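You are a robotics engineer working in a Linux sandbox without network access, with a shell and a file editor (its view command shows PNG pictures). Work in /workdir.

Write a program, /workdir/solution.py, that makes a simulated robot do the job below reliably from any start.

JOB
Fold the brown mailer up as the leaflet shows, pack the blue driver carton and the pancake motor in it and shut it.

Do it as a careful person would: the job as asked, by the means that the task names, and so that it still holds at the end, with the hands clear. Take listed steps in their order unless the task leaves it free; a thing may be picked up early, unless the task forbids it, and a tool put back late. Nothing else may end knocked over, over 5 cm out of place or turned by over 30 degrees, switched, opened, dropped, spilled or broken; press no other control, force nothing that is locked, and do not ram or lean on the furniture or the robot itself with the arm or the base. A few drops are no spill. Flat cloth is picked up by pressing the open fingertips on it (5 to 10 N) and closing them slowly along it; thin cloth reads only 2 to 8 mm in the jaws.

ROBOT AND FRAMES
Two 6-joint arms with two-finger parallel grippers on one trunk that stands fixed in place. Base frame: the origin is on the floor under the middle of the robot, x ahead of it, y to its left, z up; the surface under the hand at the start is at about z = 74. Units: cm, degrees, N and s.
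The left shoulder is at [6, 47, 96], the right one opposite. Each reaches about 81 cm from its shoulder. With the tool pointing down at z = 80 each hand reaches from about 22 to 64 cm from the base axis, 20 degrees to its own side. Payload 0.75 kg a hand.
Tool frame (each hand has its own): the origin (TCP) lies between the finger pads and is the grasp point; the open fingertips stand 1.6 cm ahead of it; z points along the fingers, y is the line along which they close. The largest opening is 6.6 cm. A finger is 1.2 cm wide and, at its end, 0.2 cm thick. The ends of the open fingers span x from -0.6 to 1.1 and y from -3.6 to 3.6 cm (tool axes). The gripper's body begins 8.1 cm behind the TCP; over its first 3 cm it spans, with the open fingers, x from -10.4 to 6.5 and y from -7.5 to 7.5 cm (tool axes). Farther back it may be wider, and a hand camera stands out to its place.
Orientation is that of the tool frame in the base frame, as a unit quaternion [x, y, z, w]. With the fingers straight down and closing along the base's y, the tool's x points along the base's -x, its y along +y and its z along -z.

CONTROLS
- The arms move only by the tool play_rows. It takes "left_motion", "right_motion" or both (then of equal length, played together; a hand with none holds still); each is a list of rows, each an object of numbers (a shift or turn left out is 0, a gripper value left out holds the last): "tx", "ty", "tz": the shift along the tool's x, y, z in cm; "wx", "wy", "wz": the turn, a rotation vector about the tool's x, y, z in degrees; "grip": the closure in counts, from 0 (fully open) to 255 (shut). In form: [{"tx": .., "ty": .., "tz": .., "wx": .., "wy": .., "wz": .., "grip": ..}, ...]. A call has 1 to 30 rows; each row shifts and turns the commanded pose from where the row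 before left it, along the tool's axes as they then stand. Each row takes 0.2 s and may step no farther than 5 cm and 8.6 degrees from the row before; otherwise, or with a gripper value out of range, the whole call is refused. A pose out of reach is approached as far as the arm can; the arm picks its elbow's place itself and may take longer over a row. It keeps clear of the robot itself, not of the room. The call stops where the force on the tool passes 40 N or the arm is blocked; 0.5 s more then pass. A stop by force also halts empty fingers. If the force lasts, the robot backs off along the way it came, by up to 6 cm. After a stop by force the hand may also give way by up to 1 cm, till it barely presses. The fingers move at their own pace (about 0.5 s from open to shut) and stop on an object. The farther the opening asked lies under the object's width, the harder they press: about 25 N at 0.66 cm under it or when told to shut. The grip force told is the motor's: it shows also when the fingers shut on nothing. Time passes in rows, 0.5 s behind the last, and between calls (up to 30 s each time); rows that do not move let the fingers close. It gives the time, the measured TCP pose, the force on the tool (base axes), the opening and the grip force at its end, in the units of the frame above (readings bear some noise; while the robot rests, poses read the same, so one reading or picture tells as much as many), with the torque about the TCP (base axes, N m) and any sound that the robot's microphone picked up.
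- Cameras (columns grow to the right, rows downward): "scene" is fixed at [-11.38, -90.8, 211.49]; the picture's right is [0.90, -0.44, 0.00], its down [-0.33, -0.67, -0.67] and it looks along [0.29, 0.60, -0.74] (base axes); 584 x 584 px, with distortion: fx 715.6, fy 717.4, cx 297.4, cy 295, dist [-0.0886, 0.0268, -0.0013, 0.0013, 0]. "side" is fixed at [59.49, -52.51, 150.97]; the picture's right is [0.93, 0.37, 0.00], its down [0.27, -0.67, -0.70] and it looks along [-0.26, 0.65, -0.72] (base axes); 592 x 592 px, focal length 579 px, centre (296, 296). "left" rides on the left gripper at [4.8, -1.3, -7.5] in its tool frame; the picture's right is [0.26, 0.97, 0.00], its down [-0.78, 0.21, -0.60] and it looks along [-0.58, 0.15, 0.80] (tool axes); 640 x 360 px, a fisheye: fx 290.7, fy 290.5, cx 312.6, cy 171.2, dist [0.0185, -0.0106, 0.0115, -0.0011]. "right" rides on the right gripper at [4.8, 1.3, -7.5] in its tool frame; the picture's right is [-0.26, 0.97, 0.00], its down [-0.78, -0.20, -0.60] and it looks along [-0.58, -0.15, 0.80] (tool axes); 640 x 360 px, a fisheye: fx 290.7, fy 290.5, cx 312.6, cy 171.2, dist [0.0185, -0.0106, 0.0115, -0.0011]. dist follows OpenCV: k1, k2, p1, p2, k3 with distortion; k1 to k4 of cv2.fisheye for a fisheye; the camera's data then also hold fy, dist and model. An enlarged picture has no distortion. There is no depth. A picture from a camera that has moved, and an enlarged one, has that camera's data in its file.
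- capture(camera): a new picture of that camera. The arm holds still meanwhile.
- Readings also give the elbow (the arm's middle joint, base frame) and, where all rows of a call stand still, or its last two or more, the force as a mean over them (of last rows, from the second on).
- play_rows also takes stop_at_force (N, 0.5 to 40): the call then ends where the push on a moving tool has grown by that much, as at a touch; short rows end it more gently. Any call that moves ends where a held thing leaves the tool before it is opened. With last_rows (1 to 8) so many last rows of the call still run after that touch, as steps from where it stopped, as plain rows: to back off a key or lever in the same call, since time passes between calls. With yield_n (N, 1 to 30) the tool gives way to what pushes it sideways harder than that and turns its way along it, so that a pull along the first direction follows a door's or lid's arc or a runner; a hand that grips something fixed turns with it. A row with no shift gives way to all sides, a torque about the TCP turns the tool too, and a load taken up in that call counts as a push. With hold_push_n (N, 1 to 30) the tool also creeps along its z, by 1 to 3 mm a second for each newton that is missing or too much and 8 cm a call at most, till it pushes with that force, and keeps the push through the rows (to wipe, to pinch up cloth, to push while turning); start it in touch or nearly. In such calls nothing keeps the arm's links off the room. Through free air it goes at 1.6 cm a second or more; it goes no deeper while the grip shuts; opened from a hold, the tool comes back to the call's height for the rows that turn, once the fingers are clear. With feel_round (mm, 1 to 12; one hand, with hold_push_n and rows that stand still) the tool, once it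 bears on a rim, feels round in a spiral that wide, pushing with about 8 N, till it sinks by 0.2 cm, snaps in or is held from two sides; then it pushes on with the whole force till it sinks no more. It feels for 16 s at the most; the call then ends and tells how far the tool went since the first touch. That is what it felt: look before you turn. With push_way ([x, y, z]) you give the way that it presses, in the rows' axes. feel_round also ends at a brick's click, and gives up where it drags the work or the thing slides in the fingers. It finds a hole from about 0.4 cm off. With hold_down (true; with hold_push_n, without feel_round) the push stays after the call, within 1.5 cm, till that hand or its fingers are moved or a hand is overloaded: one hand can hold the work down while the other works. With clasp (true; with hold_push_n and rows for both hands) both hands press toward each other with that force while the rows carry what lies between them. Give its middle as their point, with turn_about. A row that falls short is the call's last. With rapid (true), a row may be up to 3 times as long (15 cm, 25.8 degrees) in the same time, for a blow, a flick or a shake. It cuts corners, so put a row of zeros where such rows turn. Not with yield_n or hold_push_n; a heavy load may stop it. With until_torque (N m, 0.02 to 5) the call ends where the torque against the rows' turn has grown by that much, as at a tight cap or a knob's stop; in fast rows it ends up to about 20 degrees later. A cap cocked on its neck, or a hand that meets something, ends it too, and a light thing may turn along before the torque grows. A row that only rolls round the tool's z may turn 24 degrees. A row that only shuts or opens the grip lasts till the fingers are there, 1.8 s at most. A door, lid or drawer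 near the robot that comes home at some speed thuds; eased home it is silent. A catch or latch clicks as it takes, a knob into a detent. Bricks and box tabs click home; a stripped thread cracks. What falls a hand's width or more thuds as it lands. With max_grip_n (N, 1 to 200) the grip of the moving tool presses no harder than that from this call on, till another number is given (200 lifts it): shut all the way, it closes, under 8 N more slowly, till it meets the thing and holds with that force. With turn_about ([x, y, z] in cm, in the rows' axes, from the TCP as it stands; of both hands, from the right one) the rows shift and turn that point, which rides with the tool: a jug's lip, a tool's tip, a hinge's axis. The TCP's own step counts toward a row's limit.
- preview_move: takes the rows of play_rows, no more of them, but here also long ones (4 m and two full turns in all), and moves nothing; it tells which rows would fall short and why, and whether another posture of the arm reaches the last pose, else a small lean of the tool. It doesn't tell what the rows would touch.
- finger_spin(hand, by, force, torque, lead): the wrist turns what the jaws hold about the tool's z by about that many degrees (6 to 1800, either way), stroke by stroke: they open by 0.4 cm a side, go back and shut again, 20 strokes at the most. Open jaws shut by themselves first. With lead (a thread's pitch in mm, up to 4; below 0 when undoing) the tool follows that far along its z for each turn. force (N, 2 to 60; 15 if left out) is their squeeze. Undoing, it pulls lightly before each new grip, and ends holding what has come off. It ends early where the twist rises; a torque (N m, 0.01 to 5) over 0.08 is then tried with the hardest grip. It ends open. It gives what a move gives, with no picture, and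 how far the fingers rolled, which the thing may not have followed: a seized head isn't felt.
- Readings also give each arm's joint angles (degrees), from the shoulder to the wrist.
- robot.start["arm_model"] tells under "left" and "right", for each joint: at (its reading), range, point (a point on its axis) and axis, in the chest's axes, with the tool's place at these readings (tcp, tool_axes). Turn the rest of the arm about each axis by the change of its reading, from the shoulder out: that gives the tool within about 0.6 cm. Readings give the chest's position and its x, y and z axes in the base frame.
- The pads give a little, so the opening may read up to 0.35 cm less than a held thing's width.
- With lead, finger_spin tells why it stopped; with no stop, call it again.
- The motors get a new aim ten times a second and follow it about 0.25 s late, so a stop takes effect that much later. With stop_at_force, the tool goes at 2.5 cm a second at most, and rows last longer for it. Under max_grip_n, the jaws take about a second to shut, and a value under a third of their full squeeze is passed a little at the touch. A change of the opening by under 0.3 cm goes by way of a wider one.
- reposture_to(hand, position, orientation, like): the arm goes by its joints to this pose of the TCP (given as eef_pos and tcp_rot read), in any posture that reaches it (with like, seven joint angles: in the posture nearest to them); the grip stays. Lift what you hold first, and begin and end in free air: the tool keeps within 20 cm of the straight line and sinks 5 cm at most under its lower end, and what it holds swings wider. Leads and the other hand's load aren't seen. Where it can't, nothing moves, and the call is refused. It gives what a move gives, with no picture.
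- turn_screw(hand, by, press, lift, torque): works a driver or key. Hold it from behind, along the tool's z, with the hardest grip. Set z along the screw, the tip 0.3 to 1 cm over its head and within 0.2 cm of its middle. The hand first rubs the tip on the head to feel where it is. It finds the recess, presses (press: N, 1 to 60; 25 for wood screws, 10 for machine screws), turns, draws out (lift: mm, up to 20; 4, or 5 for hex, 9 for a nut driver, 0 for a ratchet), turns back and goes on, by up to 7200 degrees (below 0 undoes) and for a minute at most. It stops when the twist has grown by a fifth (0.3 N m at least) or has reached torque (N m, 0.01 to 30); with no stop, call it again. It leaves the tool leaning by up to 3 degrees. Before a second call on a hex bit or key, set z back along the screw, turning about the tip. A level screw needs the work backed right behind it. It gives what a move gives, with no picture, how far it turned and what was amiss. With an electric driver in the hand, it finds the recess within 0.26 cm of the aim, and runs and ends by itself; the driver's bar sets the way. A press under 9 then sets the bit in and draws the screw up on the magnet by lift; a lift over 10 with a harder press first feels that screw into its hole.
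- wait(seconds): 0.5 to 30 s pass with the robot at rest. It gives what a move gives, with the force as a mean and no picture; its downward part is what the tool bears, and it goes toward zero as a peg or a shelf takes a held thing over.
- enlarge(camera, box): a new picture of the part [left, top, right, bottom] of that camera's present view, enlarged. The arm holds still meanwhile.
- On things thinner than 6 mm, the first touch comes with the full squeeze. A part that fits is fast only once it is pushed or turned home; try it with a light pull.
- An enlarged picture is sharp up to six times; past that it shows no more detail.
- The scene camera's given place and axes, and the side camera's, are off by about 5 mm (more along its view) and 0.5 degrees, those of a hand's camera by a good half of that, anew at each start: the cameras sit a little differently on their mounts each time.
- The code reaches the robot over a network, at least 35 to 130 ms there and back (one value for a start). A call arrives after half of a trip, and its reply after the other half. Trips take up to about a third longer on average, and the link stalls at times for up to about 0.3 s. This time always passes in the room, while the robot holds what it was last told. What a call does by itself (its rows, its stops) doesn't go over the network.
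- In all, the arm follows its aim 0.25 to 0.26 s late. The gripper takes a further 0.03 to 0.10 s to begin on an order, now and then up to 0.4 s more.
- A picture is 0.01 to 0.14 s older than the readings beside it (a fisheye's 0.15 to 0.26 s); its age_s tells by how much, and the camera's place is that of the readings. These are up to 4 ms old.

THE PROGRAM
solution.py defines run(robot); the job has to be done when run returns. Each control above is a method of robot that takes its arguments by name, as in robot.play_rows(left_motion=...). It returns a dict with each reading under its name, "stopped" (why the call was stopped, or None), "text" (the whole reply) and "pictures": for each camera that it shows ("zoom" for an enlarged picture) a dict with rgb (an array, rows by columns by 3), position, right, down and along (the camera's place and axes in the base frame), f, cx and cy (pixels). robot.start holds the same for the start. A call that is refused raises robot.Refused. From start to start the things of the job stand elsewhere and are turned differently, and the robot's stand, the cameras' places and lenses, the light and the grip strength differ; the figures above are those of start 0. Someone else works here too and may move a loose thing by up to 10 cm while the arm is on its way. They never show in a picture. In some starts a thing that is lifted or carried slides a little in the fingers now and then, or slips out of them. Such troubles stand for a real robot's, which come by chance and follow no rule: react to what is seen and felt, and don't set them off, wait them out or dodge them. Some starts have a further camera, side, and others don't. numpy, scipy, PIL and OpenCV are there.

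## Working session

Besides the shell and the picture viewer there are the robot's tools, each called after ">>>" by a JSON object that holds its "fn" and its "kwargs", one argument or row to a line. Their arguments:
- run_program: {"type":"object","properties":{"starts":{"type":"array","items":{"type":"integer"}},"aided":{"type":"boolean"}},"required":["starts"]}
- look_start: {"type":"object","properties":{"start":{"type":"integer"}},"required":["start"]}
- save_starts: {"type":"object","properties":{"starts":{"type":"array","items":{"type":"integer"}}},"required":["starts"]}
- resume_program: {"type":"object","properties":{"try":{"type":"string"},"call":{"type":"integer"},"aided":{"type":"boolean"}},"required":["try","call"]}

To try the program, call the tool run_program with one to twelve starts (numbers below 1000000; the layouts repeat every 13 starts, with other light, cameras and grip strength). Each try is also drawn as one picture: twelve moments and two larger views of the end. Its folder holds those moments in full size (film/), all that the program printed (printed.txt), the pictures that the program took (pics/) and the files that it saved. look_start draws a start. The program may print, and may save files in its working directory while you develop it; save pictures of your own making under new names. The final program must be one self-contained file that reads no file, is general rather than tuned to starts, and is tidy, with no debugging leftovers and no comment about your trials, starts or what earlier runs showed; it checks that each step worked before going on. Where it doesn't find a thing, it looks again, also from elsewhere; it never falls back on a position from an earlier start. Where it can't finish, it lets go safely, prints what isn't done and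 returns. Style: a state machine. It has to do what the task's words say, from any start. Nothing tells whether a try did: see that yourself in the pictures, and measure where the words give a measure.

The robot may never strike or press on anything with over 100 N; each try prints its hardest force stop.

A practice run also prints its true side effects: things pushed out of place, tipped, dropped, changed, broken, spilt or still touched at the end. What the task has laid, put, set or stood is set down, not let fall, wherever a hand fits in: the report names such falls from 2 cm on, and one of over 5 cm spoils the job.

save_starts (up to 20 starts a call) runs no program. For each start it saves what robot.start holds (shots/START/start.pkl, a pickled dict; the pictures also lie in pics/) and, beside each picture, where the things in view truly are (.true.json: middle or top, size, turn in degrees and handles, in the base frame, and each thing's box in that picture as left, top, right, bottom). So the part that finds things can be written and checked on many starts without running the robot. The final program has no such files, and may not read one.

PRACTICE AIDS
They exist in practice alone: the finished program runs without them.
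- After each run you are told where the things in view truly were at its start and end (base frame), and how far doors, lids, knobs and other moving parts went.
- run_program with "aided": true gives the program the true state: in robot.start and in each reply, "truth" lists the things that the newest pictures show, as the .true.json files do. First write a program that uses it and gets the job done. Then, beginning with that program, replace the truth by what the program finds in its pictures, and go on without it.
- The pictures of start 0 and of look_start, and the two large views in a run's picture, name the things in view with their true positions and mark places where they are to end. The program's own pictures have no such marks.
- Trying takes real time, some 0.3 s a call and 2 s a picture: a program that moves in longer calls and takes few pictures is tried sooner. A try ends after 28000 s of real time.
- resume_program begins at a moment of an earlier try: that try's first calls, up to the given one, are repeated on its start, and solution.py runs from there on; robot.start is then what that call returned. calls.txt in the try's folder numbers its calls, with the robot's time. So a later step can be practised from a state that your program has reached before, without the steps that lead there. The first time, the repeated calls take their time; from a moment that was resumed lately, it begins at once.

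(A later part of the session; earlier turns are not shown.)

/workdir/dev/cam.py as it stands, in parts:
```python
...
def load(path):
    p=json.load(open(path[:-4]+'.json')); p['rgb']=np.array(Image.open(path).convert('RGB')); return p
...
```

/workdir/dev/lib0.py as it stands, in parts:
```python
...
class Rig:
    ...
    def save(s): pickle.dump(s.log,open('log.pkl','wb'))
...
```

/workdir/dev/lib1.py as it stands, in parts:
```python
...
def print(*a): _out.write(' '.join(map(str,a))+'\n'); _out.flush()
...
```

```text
truly, parts that move: brown mailer right outer wall turns from 90 (shut) to 0 (open) degrees: -0 at the start, -0.1 to 91.1 on the way, 89.6 at the end; brown mailer right wall top turns from 90 (shut) to 0 (open) degrees: 0 at the start, -0.2 to 94.4 on the way, 92.5 at the end; brown mailer right front ear turns from 90 (shut) to 0 (open) degrees: -0 at the start, -32.7 to 155.9 on the way, 89.5 at the end; brown mailer right inner wall turns from 90 (shut) to 0 (open) degrees: 0 at the start, 0 to 124.7 on the way, 86.8 at the end; brown mailer right back ear turns from 90 (shut) to 0 (open) degrees: 0 at the start, -21.4 to 154.5 on the way, 89.5 at the end; brown mailer left lid wing turns from 90 (shut) to 0 (open) degrees: 0 at the start, 0 to 160.5 on the way, 93.8 at the end; brown mailer front wall turns from 90 (shut) to 0 (open) degrees: 0 at the start, 0 to 148.2 on the way, 85.1 at the end; brown mailer left back ear turns from 90 (shut) to 0 (open) degrees: 0 at the start, -21.4 to 153.3 on the way, 89.5 at the end
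The mailer is folded, packed and shut.

start 93: the program ran to its end; ended at 978 s after 398 calls; force stops 0; side effects: none; picture: runs/123_start93/film.png
truly, at the start (base frame, cm): brown mailer middle [33.1, 12.7, 74.1], turned -79.0 degrees; blue driver carton middle [41.2, 46.3, 74.9], turned -14.0 degrees; brown mailer inside top [33.5, 12.8, 74.3], turned -79.0 degrees; pancake motor middle [32.3, -24.1, 74.9], turned -79.0 degrees; brown mailer right front ear middle [26.6, -0.9, 74.1], turned to -0.0 degrees (shut 90.0, open 0.0); brown mailer right outer wall middle [35.5, -0.1, 74.1], turned to -0.0 degrees (shut 90.0, open 0.0); brown mailer right wall top middle [36.1, -3.5, 74.1], turned to 0.0 degrees (shut 90.0, open 0.0); brown mailer right inner wall middle [36.8, -6.9, 74.1], turned to 0.0 degrees (shut 90.0, open 0.0); brown mailer front wall middle [24.2, 11.0, 74.1], turned to 0.0 degrees (shut 90.0, open 0.0); brown mailer right back ear middle [44.1, 2.5, 74.1], turned to 0.0 degrees (shut 90.0, open 0.0); brown mailer left inner wall middle [29.3, 32.3, 74.1], turned to 0.0 degrees (shut 90.0, open 0.0); brown mailer left wall top middle [30.0, 28.9, 74.1], turned to 0.0 degrees (shut 90.0, open 0.0); brown mailer left back ear middle [39.6, 26.3, 74.1], turned to 0.0 degrees (shut 90.0, open 0.0); brown mailer left outer wall middle [30.6, 25.5, 74.1], turned to -0.0 degrees (shut 90.0, open 0.0); brown mailer back wall middle [42.0, 14.4, 74.1], turned to -0.0 degrees (shut 90.0, open 0.0); brown mailer left lid wing middle [48.7, 26.9, 74.1], turned to 0.0 degrees (shut 90.0, open 0.0)
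truly, at the end (base frame, cm): brown mailer middle [32.5, 2.8, 74.1], turned -91.0 degrees; blue driver carton middle [32.2, 6.1, 75.2], turned 179.0 degrees; brown mailer inside top [32.9, 2.8, 74.3], turned -91.0 degrees; pancake motor middle [32.0, -0.4, 75.2], turned 98.0 degrees; brown mailer right wall top middle [32.3, -6.7, 80.4], turned to 91.7 degrees (shut 90.0, open 0.0); brown mailer left wall top middle [32.7, 12.3, 80.4], turned to 92.0 degrees (shut 90.0, open 0.0); brown mailer right front ear middle [28.7, -6.6, 77.4], turned to 89.5 degrees (shut 90.0, open 0.0); brown mailer left front ear middle [29.2, 12.4, 77.4], turned to 89.5 degrees (shut 90.0, open 0.0); brown mailer right lid wing middle [32.4, -5.7, 77.9], turned to 93.3 degrees (shut 90.0, open 0.0); brown mailer left lid wing middle [32.8, 11.3, 77.9], turned to 94.7 degrees (shut 90.0, open 0.0); brown mailer right outer wall middle [32.3, -7.0, 77.3], turned to 89.6 degrees (shut 90.0, open 0.0); brown mailer left outer wall middle [32.7, 12.7, 77.3], turned to 89.6 degrees (shut 90.0, open 0.0); brown mailer right inner wall middle [32.3, -6.3, 77.3], turned to 87.6 degrees (shut 90.0, open 0.0); brown mailer left inner wall middle [32.7, 12.0, 77.3], turned to 87.3 degrees (shut 90.0, open 0.0); brown mailer lid middle [32.5, 2.8, 80.2], turned to 91.1 degrees (shut 90.0, open 0.0); brown mailer left back ear middle [35.9, 12.2, 77.1], turned to 89.5 degrees (shut 90.0, open 0.0)
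truly, parts that move: brown mailer right front ear turns from 90 (shut) to 0 (open) degrees: -0 at the start, -30.4 to 154.8 on the way, 89.5 at the end; brown mailer right outer wall turns from 90 (shut) to 0 (open) degrees: -0 at the start, -0.1 to 91 on the way, 89.6 at the end; brown mailer right wall top turns from 90 (shut) to 0 (open) degrees: 0 at the start, -0.3 to 94.2 on the way, 91.7 at the end; brown mailer right inner wall turns from 90 (shut) to 0 (open) degrees: 0 at the start, 0 to 124.9 on the way, 87.6 at the end; brown mailer front wall turns from 90 (shut) to 0 (open) degrees: 0 at the start, 0 to 147.7 on the way, 85 at the end; brown mailer right back ear turns from 90 (shut) to 0 (open) degrees: 0 at the start, -24.3 to 154.3 on the way, 89.5 at the end; brown mailer left inner wall turns from 90 (shut) to 0 (open) degrees: 0 at the start, 0 to 124 on the way, 87.3 at the end; brown mailer left wall top turns from 90 (shut) to 0 (open) degrees: 0 at the start, -0.4 to 93.8 on the way, 92 at the end
The mailer is folded, packed and shut.
```

```bash
cd /workdir; cmp solution.py dev/final_123.py && echo same; ls runs/123_start89 runs/123_start89/pics runs/123_start89/film; cat runs/123_start89/printed.txt; wc solution.py
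```

```text
same
runs/123_start89:
calls.txt
film
film.png
pics
printed.txt
solution.py

runs/123_start89/film:
00_0s.png
01_37s.png
02_77s.png
03_107s.png
04_158s.png
05_224s.png
06_327s.png
07_452s.png
08_627s.png
09_739s.png
10_872s.png
11_984s.png

runs/123_start89/pics:
000_left.json
000_left.png
000_right.json
000_right.png
000_scene.json
000_scene.png
000_side.json
000_side.png
001_scene.json
001_scene.png
003_left.json
003_left.png
004_right.json
004_right.png
007_left.json
007_left.png
008_right.json
008_right.png
010_left.json
010_left.png
011_right.json
011_right.png
014_left.json
014_left.png
015_right.json
015_right.png
017_left.json
017_left.png
018_right.json
018_right.png
021_left.json
021_left.png
022_right.json
022_right.png
024_left.json
024_left.png
025_right.json
025_right.png
028_left.json
028_left.png
029_right.json
029_right.png
030_zoom.json
030_zoom.png
031_zoom.json
031_zoom.png
034_right.json
034_right.png
036_right.json
036_right.png
038_right.json
038_right.png
041_right.json
041_right.png
051_zoom.json
051_zoom.png
052_zoom.json
052_zoom.png
054_left.json
054_left.png
064_zoom.json
064_zoom.png
067_zoom.json
067_zoom.png
068_left.json
068_left.png
069_right.json
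069_right.png
083_zoom.json
083_zoom.png
084_left.json
084_left.png
085_right.json
085_right.png
103_zoom.json
103_zoom.png
104_left.json
104_left.png
105_right.json
105_right.png
120_zoom.json
120_zoom.png
121_left.json
121_left.png
122_right.json
122_right.png
141_zoom.json
141_zoom.png
142_left.json
142_left.png
143_right.json
143_right.png
164_zoom.json
164_zoom.png
165_left.json
165_left.png
177_zoom.json
177_zoom.png
178_left.json
178_left.png
179_right.json
179_right.png
191_zoom.json
191_zoom.png
192_left.json
192_left.png
193_right.json
193_right.png
203_zoom.json
203_zoom.png
204_left.json
204_left.png
205_right.json
205_right.png
212_zoom.json
212_zoom.png
213_left.json
213_left.png
221_zoom.json
221_zoom.png
222_left.json
222_left.png
230_zoom.json
230_zoom.png
231_left.json
231_left.png
240_zoom.json
240_zoom.png
241_right.json
241_right.png
249_zoom.json
249_zoom.png
250_right.json
250_right.png
258_zoom.json
258_zoom.png
259_right.json
259_right.png
269_right.json
269_right.png
271_zoom.json
271_zoom.png
272_right.json
272_right.png
285_zoom.json
285_zoom.png
286_right.json
286_right.png
305_zoom.json
305_zoom.png
306_left.json
306_left.png
307_right.json
307_right.png
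313_zoom.json
313_zoom.png
314_left.json
314_left.png
324_left.json
324_left.png
326_zoom.json
326_zoom.png
327_left.json
327_left.png
347_zoom.json
347_zoom.png
348_left.json
348_left.png
349_right.json
349_right.png
351_left.json
351_left.png
363_zoom.json
363_zoom.png
364_left.json
364_left.png
365_right.json
365_right.png
368_left.json
368_left.png
371_right.json
371_right.png
383_zoom.json
383_zoom.png
384_left.json
384_left.png
385_right.json
385_right.png
388_right.json
388_right.png
397_zoom.json
397_zoom.png
398_left.json
398_left.png
399_right.json
399_right.png
406_zoom.json
406_zoom.png
407_left.json
407_left.png
408_right.json
408_right.png
418_zoom.json
418_zoom.png
419_left.json
419_left.png
420_right.json
420_right.png
426_zoom.json
426_zoom.png
427_left.json
427_left.png
428_right.json
428_right.png
440_zoom.json
440_zoom.png
441_left.json
441_left.png
442_right.json
442_right.png
455_zoom.json
455_zoom.png
456_left.json
456_left.png
457_right.json
457_right.png
463_zoom.json
463_zoom.png
464_left.json
464_left.png
465_right.json
465_right.png
The mailer is folded, packed and shut.
 1784 11098 89252 solution.py
```

```bash
cd /workdir; for s in 82 83 84 85 86 87 88 89 90 91 92 93; do echo "== $s"; cat runs/123_start$s/printed.txt; done
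```

```text
== 82
The mailer is folded, packed and shut.
== 83
The mailer is folded, packed and shut.
== 84
The mailer is folded, packed and shut.
== 85
The mailer is folded, packed and shut.
== 86
pack: the driver carton isn't held well
The mailer is folded, packed and shut.
== 87
The mailer is folded, packed and shut.
== 88
The mailer is folded, packed and shut.
== 89
The mailer is folded, packed and shut.
== 90
clear_table: the pancake motor isn't held well
The mailer is folded, packed and shut.
== 91
pack: the driver carton isn't held well
The mailer is folded, packed and shut.
== 92
The mailer is folded, packed and shut.
== 93
The mailer is folded, packed and shut.
```

```bash
cd /workdir; python3 -c "
from PIL import Image
p='runs/123_start89/pics/'
n=['363_zoom','383_zoom','397_zoom','406_zoom','463_zoom','384_left','385_right','388_right']
W=Image.new('RGB',(1800,1300),'white')
for i,k in enumerate(n):
    im=Image.open(p+k+'.png').convert('RGB'); im.thumbnail((600,470))
    W.paste(im,((i%3)*600,(i//3)*470))
W.save('/tmp/chk89.png')
"
```

```text
(no output)
```

View /tmp/chk89.png

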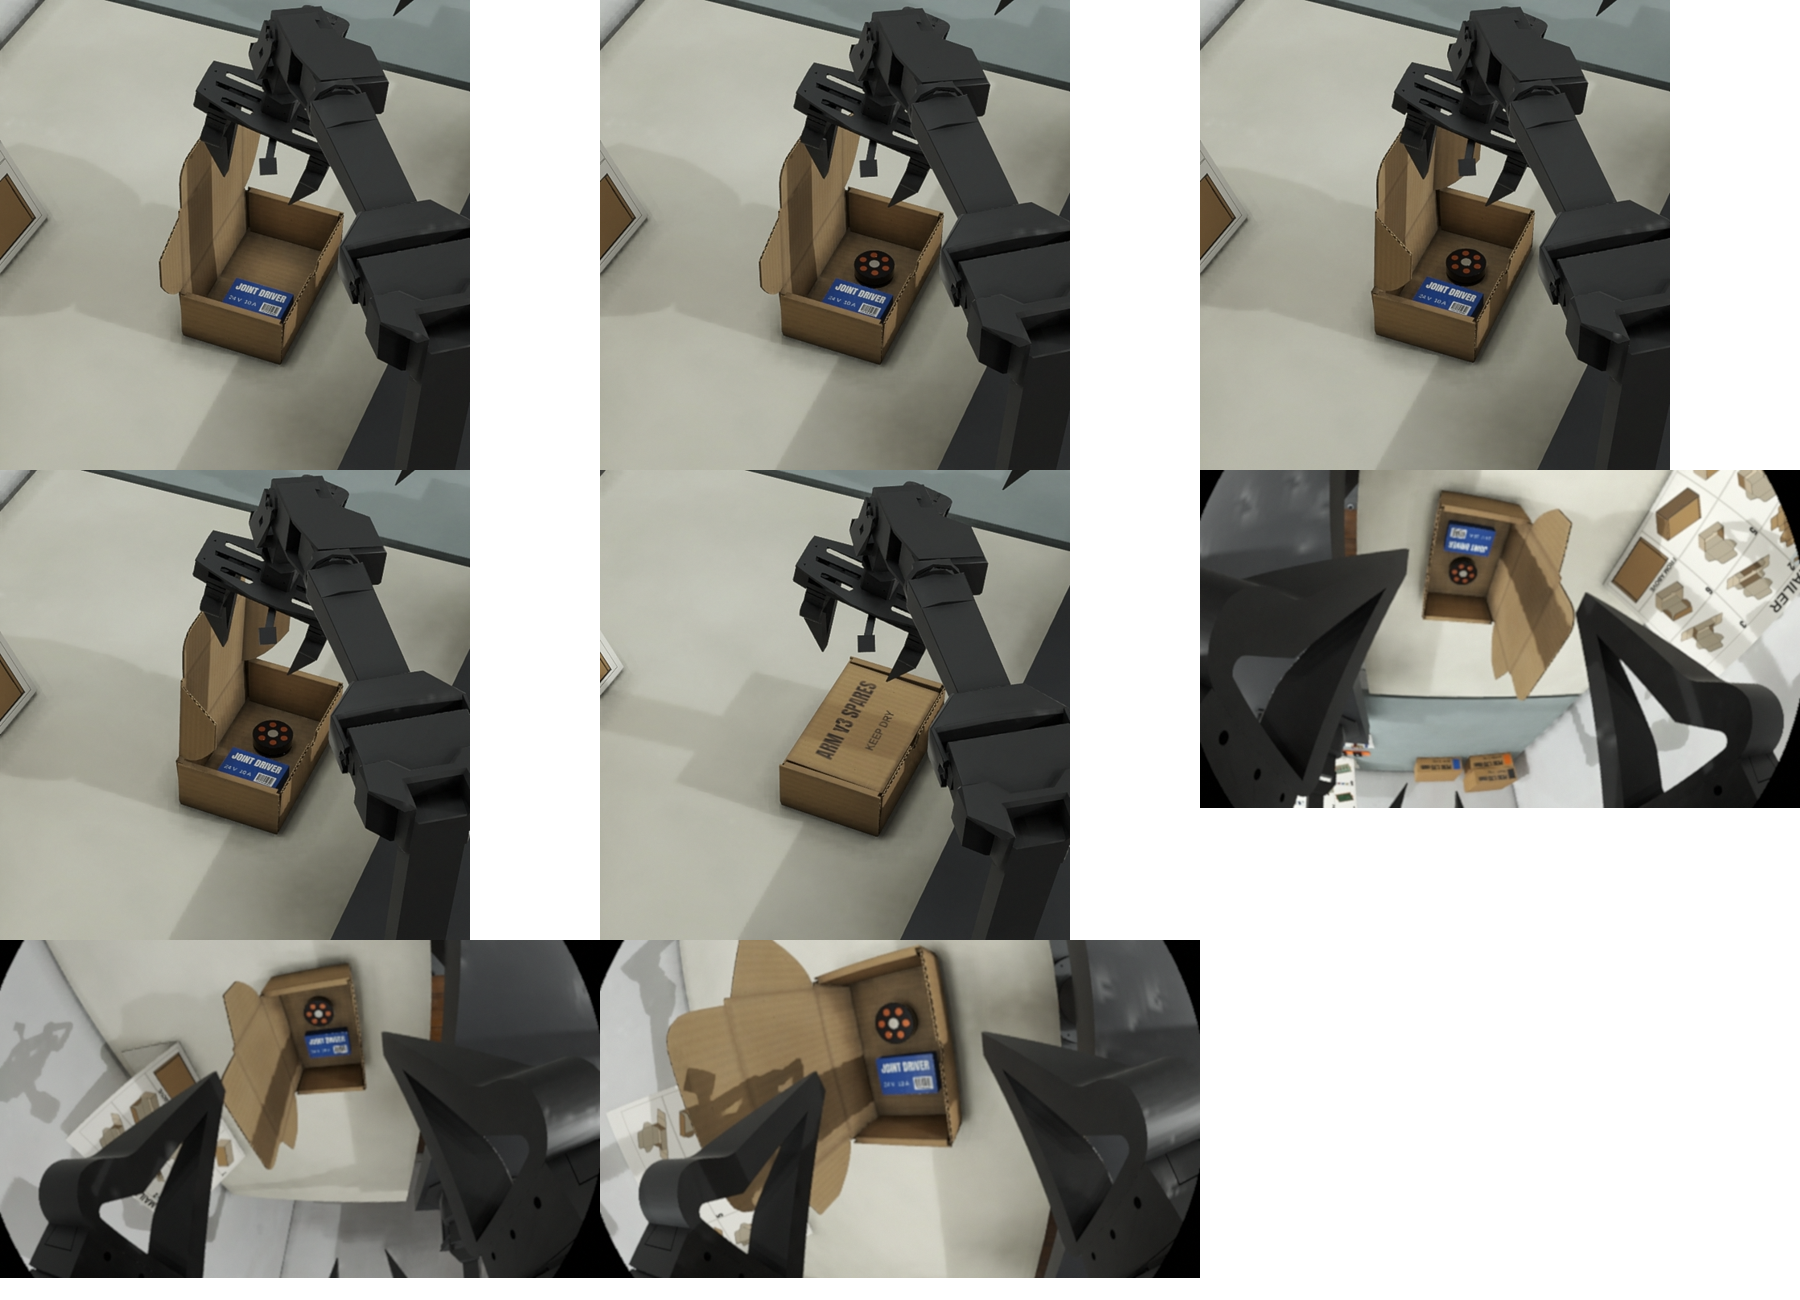

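View /workdir/runs/123_start89/film.png

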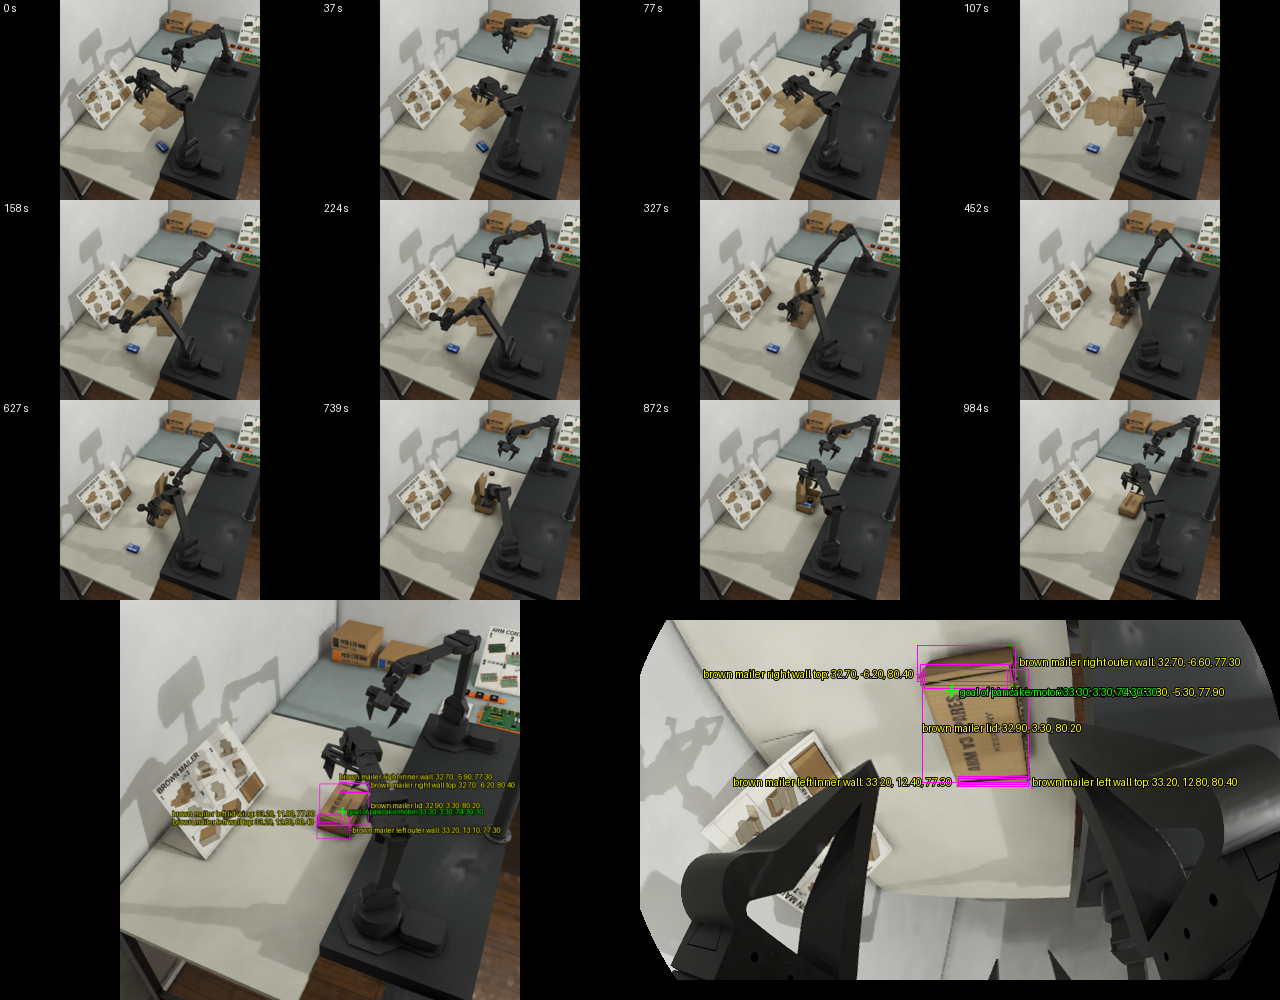

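```bash
cd /workdir; python3 -c "
from PIL import Image, ImageDraw
import glob
W=Image.new('RGB',(1800,1350),'white')
for i,s in enumerate(range(82,94)):
    f=sorted(glob.glob(f'runs/123_start{s}/pics/*_zoom.png'))[-1]
    im=Image.open(f).convert('RGB'); im.thumbnail((450,450))
    ImageDraw.Draw(im).text((5,5),str(s),fill='red')
    W.paste(im,((i%4)*450,(i//4)*450))
W.save('/tmp/ends.png')
"; grep -n "isn't held well" -B32 -A12 solution.py; for s in 86 91; do echo == $s; ls runs/123_start$s/pics/*.png | sed 's/.*\///' | awk -F_ '$1>320 && $1<440' | tr '\n' ' '; echo; done; echo == 90; ls runs/123_start90/pics/*.png | sed 's/.*\///' | awk -F_ '$1>28 && $1<110' | tr '\n' ' '; sed -n 28,85p runs/123_start90/calls.txt | cut -c1-160
```

```text
1308-        self.go(hand, [self.claw(hand, v, z, out, 0) for v, z in ((8.6, 7.2), (10, 9), (22, 11))], 2, free=True)
1309-
1310-    def pick(self, thing, place, cramped=False):
1311-        """Take a close look at the thing, grip it across its width and raise it a little.
1312-
1313-        cramped: it lies beside the box, so the hand turns its long end away from the lid before it comes down.
1314-        """
1315-        hand = thing.hand
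1316-        for nearer, aside in ((0, 0), (0, 4), (4, 0), (-2, 7)):
1317-            seen = find(self.downward(hand, place + (-nearer, aside * SIGN[hand], 0), 29 if cramped else 25), thing)
1318-            if seen is not None and np.linalg.norm(seen[:2] - place[:2]) < 3.5:
1319-                break
1320-            place = self.search(thing) if seen is None else seen
1321-        else:
1322-            raise Trouble(f"the {thing.name} isn't seen from close by")
1323-        R = rz(seen[2] if cramped else seen[2] + 180) @ CARRY
1324-
1325-        def over(z, grip=None):
1326-            return Way(vec(*seen[:2], TABLE + z) - R @ TIP, R, grip)
1327-
1328-        self.travel({hand: [over(z, OPEN) for z in ((20, 12, 4) if cramped else (4,))]})
1329-        self.go(hand, over(0.4), 1.2, rest=1)
1330-        if self.arms[hand].pose[0][2] > over(1.1).p[2]:
1331-            raise Trouble(f"a finger came down on the {thing.name}")
1332-        self.load = thing
1333-        self.go(hand, over(0.4, SHUT), rest=4, max_grip_n=20)
1334-        self.check_grip(thing)
1335-        self.go(hand, over(2.4), 1, free=True)
1336-        self.check_grip(thing)
1337-
1338-    def check_grip(self, thing):
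1339-        if not -0.6 < self.arms[thing.hand].gap - thing.width < 0.3:
1340:            raise Trouble(f"the {thing.name} isn't held well")
1341-
1342-    def put_aside(self, thing, at):
1343-        hand, R = thing.hand, rz(180) @ CARRY
1344-        self.go(hand, [Way(vec(*at, TABLE + z) - R @ TIP, R) for z in (2.4, 0.4)], 2)
1345-        self.load = None
1346-        self.go(hand, self.arms[hand].goal._replace(grip=OPEN), rest=2)
1347-        self.go(hand, Way(self.arms[hand].goal.p + 10 * UP, R), free=True, max_grip_n=200)
1348-
1349-    def put_in(self, thing):
1350-        """Set the thing down in this hand's half of the mailer."""
1351-        hand = thing.hand
1352-
== 86
324_left.png 326_zoom.png 327_left.png 346_zoom.png 347_left.png 348_right.png 350_left.png 356_zoom.png 357_left.png 358_right.png 361_left.png 365_left.png 367_zoom.png 369_left.png 372_left.png 383_zoom.png 384_left.png 385_right.png 388_left.png 391_right.png 403_zoom.png 404_left.png 405_right.png 408_right.png 418_zoom.png 419_left.png 420_right.png 430_zoom.png 431_left.png 432_right.png 439_zoom.png 
== 91
331_zoom.png 332_left.png 333_right.png 335_left.png 342_zoom.png 343_left.png 344_right.png 347_left.png 351_left.png 353_zoom.png 355_left.png 357_left.png 369_zoom.png 370_left.png 371_right.png 374_left.png 377_right.png 389_zoom.png 390_left.png 391_right.png 394_right.png 404_zoom.png 405_left.png 406_right.png 415_zoom.png 416_left.png 417_right.png 424_zoom.png 425_left.png 426_right.png 438_zoom.png 439_left.png 
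== 90
029_right.png 030_zoom.png 031_zoom.png 034_right.png 036_right.png 038_right.png 041_right.png 049_zoom.png 050_left.png 051_right.png 052_zoom.png 055_right.png 057_right.png 067_zoom.png 068_zoom.png 071_zoom.png 072_left.png 073_right.png 087_zoom.png 088_left.png 089_right.png 101_zoom.png 102_left.png 103_right.png 28 37.5 s play_rows
29 37.6 s capture
30 39.5 s play_rows
31 39.6 s capture
32 42.0 s play_rows
33 42.1 s capture
34 44.4 s play_rows
35 44.5 s capture
36 46.3 s play_rows
37 47.7 s play_rows
38 51.3 s play_rows
39 56.4 s play_rows
40 59.8 s play_rows
41 59.9 s enlarge
42 60.0 s capture
43 60.1 s capture
44 60.4 s enlarge
45 63.9 s play_rows
46 64.0 s capture
47 66.2 s play_rows
48 66.3 s capture
49 68.0 s play_rows
50 69.4 s play_rows
51 71.8 s play_rows
52 73.0 s play_rows
53 75.6 s play_rows
54 77.8 s play_rows
55 79.7 s play_rows
56 79.8 s enlarge
57 79.9 s enlarge
58 83.3 s play_rows
59 83.5 s enlarge
60 83.6 s capture
61 83.7 s capture
62 87.7 s play_rows
63 89.8 s play_rows
64 91.6 s play_rows
65 98.2 s play_rows
66 103.0 s play_rows
67 106.5 s play_rows
68 108.5 s play_rows
69 109.5 s play_rows
70 113.5 s play_rows
71 113.7 s enlarge
72 113.8 s capture
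73 113.9 s capture
74 117.9 s play_rows
75 119.9 s play_rows
76 121.7 s play_rows
77 124.3 s play_rows
78 127.0 s play_rows
79 129.0 s play_rows
80 130.0 s play_rows
81 134.1 s play_rows
82 134.2 s enlarge
83 134.3 s capture
84 134.4 s capture
85 138.4 s play_rows
```

View /tmp/ends.png

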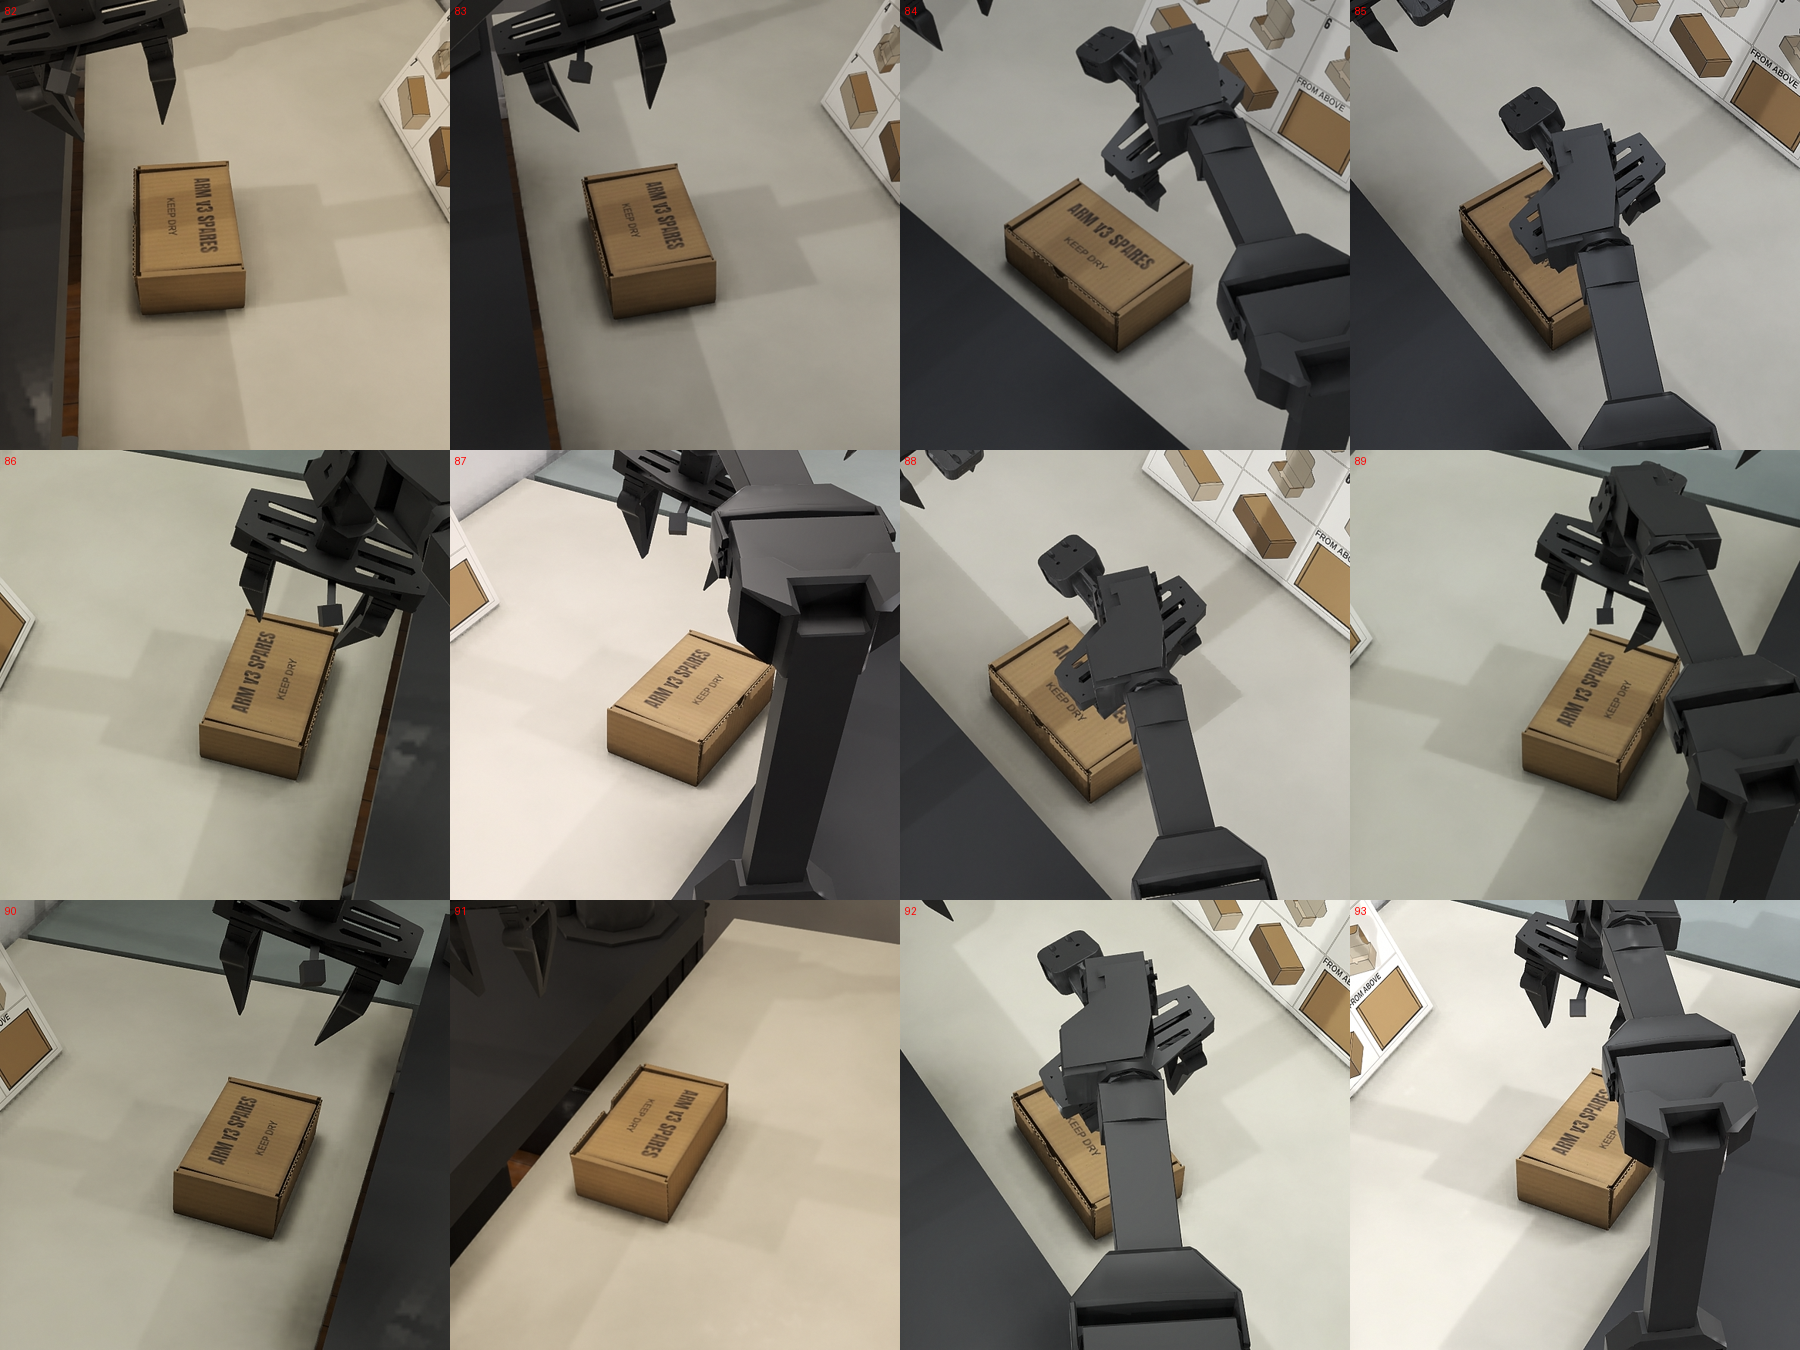

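```bash
cd /workdir; python3 -c "
from PIL import Image, ImageDraw
rows=[(86,['350_left','361_left','365_left','372_left']),(91,['335_left','347_left','351_left','357_left']),(90,['038_right','041_right','055_right','057_right'])]
W=Image.new('RGB',(1920,810),'white')
for j,(s,ns) in enumerate(rows):
    for i,k in enumerate(ns):
        im=Image.open(f'runs/123_start{s}/pics/{k}.png').convert('RGB'); im.thumbnail((480,270))
        ImageDraw.Draw(im).text((200,5),f'{s} {k}',fill='red')
        W.paste(im,(i*480,j*270))
W.save('/tmp/grips.png')
import json
for s,ns in rows:
    for k in ns:
        d=json.load(open(f'runs/123_start{s}/pics/{k}.json')); print(s,k,d.get('position'))
"; grep -n "open(\|truth\|imwrite\|pickle\|^import\|^from" solution.py; grep -n "^def find" -A28 solution.py
```

```text
86 350_left [28.24, 42.2, 98.82]
86 361_left [23.15, 3.8, 103.89]
86 365_left [28.33, 9.0, 104.87]
86 372_left [27.81, 51.43, 98.76]
91 335_left [24.52, 39.43, 98.69]
91 347_left [22.24, 3.95, 103.42]
91 351_left [27.67, 9.2, 104.61]
91 357_left [28.75, 32.23, 98.49]
90 038_right [20.71, -12.65, 116.93]
90 041_right [26.72, -17.35, 98.94]
90 055_right [26.58, -21.91, 117.26]
90 057_right [31.99, -16.47, 98.95]
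10:import re
11:from collections import Counter, namedtuple
13:import cv2
14:import numpy as np
15:from scipy.spatial.transform import Rotation
749:def find(view, thing):
750-    """The thing's place and turn if the picture shows all of it lying flat, else None."""
751-    red, green = view.rgb[..., 0], view.rgb[..., 1]
752-    if thing is CARTON:
753-        mark, body = ramp(-view.warmth, 0.2, 0.3), ramp(-view.warmth, 0.1, 0.2)
754-    else:
755-        mark = ramp((red - green) / (red + green + 20), 0.12, 0.18)
756-        body = np.maximum(mark, (1 - view.card) * ramp(view.tone, 0.36, 0.26))
757-    step, corner = 0.125, vec(18, -48)
758-    pixels = view.project(grid(np.arange(corner[0], 64, step), np.arange(corner[1], 66, step), [TABLE + THICK / 2]).reshape(368, -1, 3))
759-    body, mark = (view.read(body, pixels) > 0.5).astype(np.uint8), view.read(mark, pixels)
760-    body = cv2.morphologyEx(body, cv2.MORPH_CLOSE, cv2.getStructuringElement(cv2.MORPH_ELLIPSE, (9, 9)))
761-    for hole in cv2.findContours(body, cv2.RETR_LIST, cv2.CHAIN_APPROX_SIMPLE)[0]:
762-        if cv2.contourArea(hole) * step ** 2 < 20:
763-            cv2.drawContours(body, [hole], -1, 1, -1)
764-    body = cv2.morphologyEx(body, cv2.MORPH_OPEN, cv2.getStructuringElement(cv2.MORPH_ELLIPSE, (7, 7) if thing is MOTOR else (3, 3)))
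765-    found = []
766-    for contour in cv2.findContours(body, cv2.RETR_LIST, cv2.CHAIN_APPROX_SIMPLE)[0]:
767-        rectangle = cv2.minAreaRect(contour)
768-        column, row = rectangle[0]
769-        at = corner + step * vec(row, column)
770-        smear = THICK * np.linalg.norm(at - view.eye[:2]) / (view.eye[2] - TABLE)
771-        excess = step * np.sort(rectangle[1]) - (thing.width, thing.length)
772-        colour = mark[max(0, int(row) - 14):int(row) + 15, max(0, int(column) - 14):int(column) + 15].mean()
773-        if excess.min() < -0.5 or excess.max() > 0.6 + smear or not body[int(row), int(column)] \
774-                or cv2.contourArea(contour) * step ** 2 < 0.65 * thing.width * thing.length:
775-            continue
776-        if colour > 0.01 and (thing is CARTON or shows_hub(view, at)) or thing is MOTOR and shows_disc(view, at, contour):
777-            corners = cv2.boxPoints(rectangle)
```

View /tmp/grips.png

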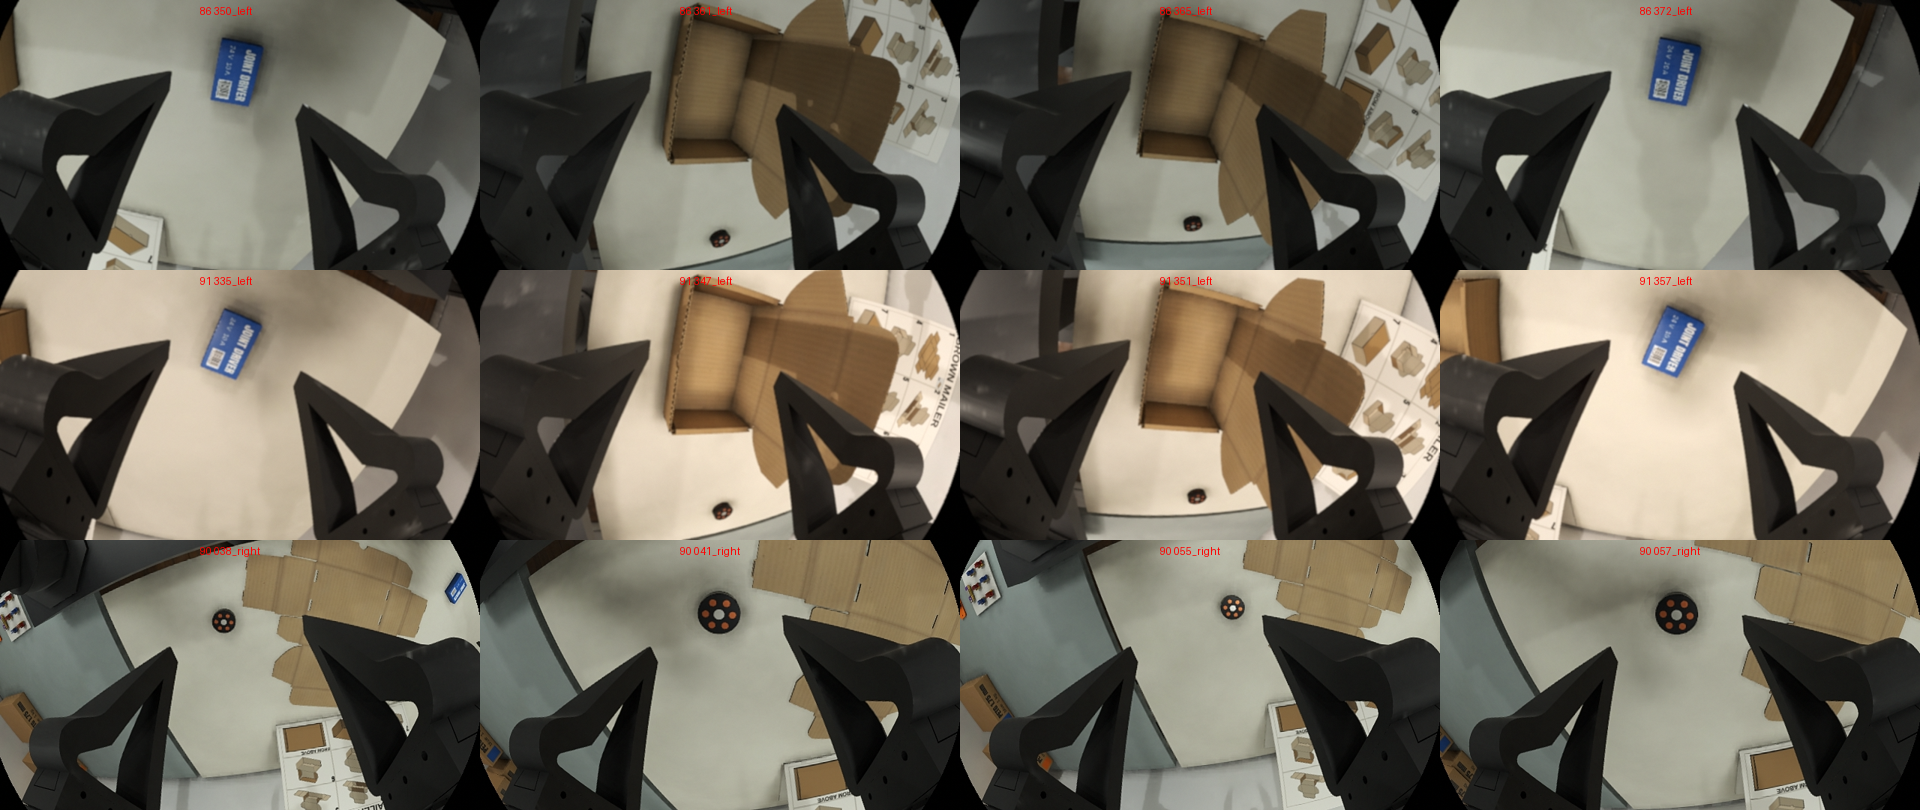

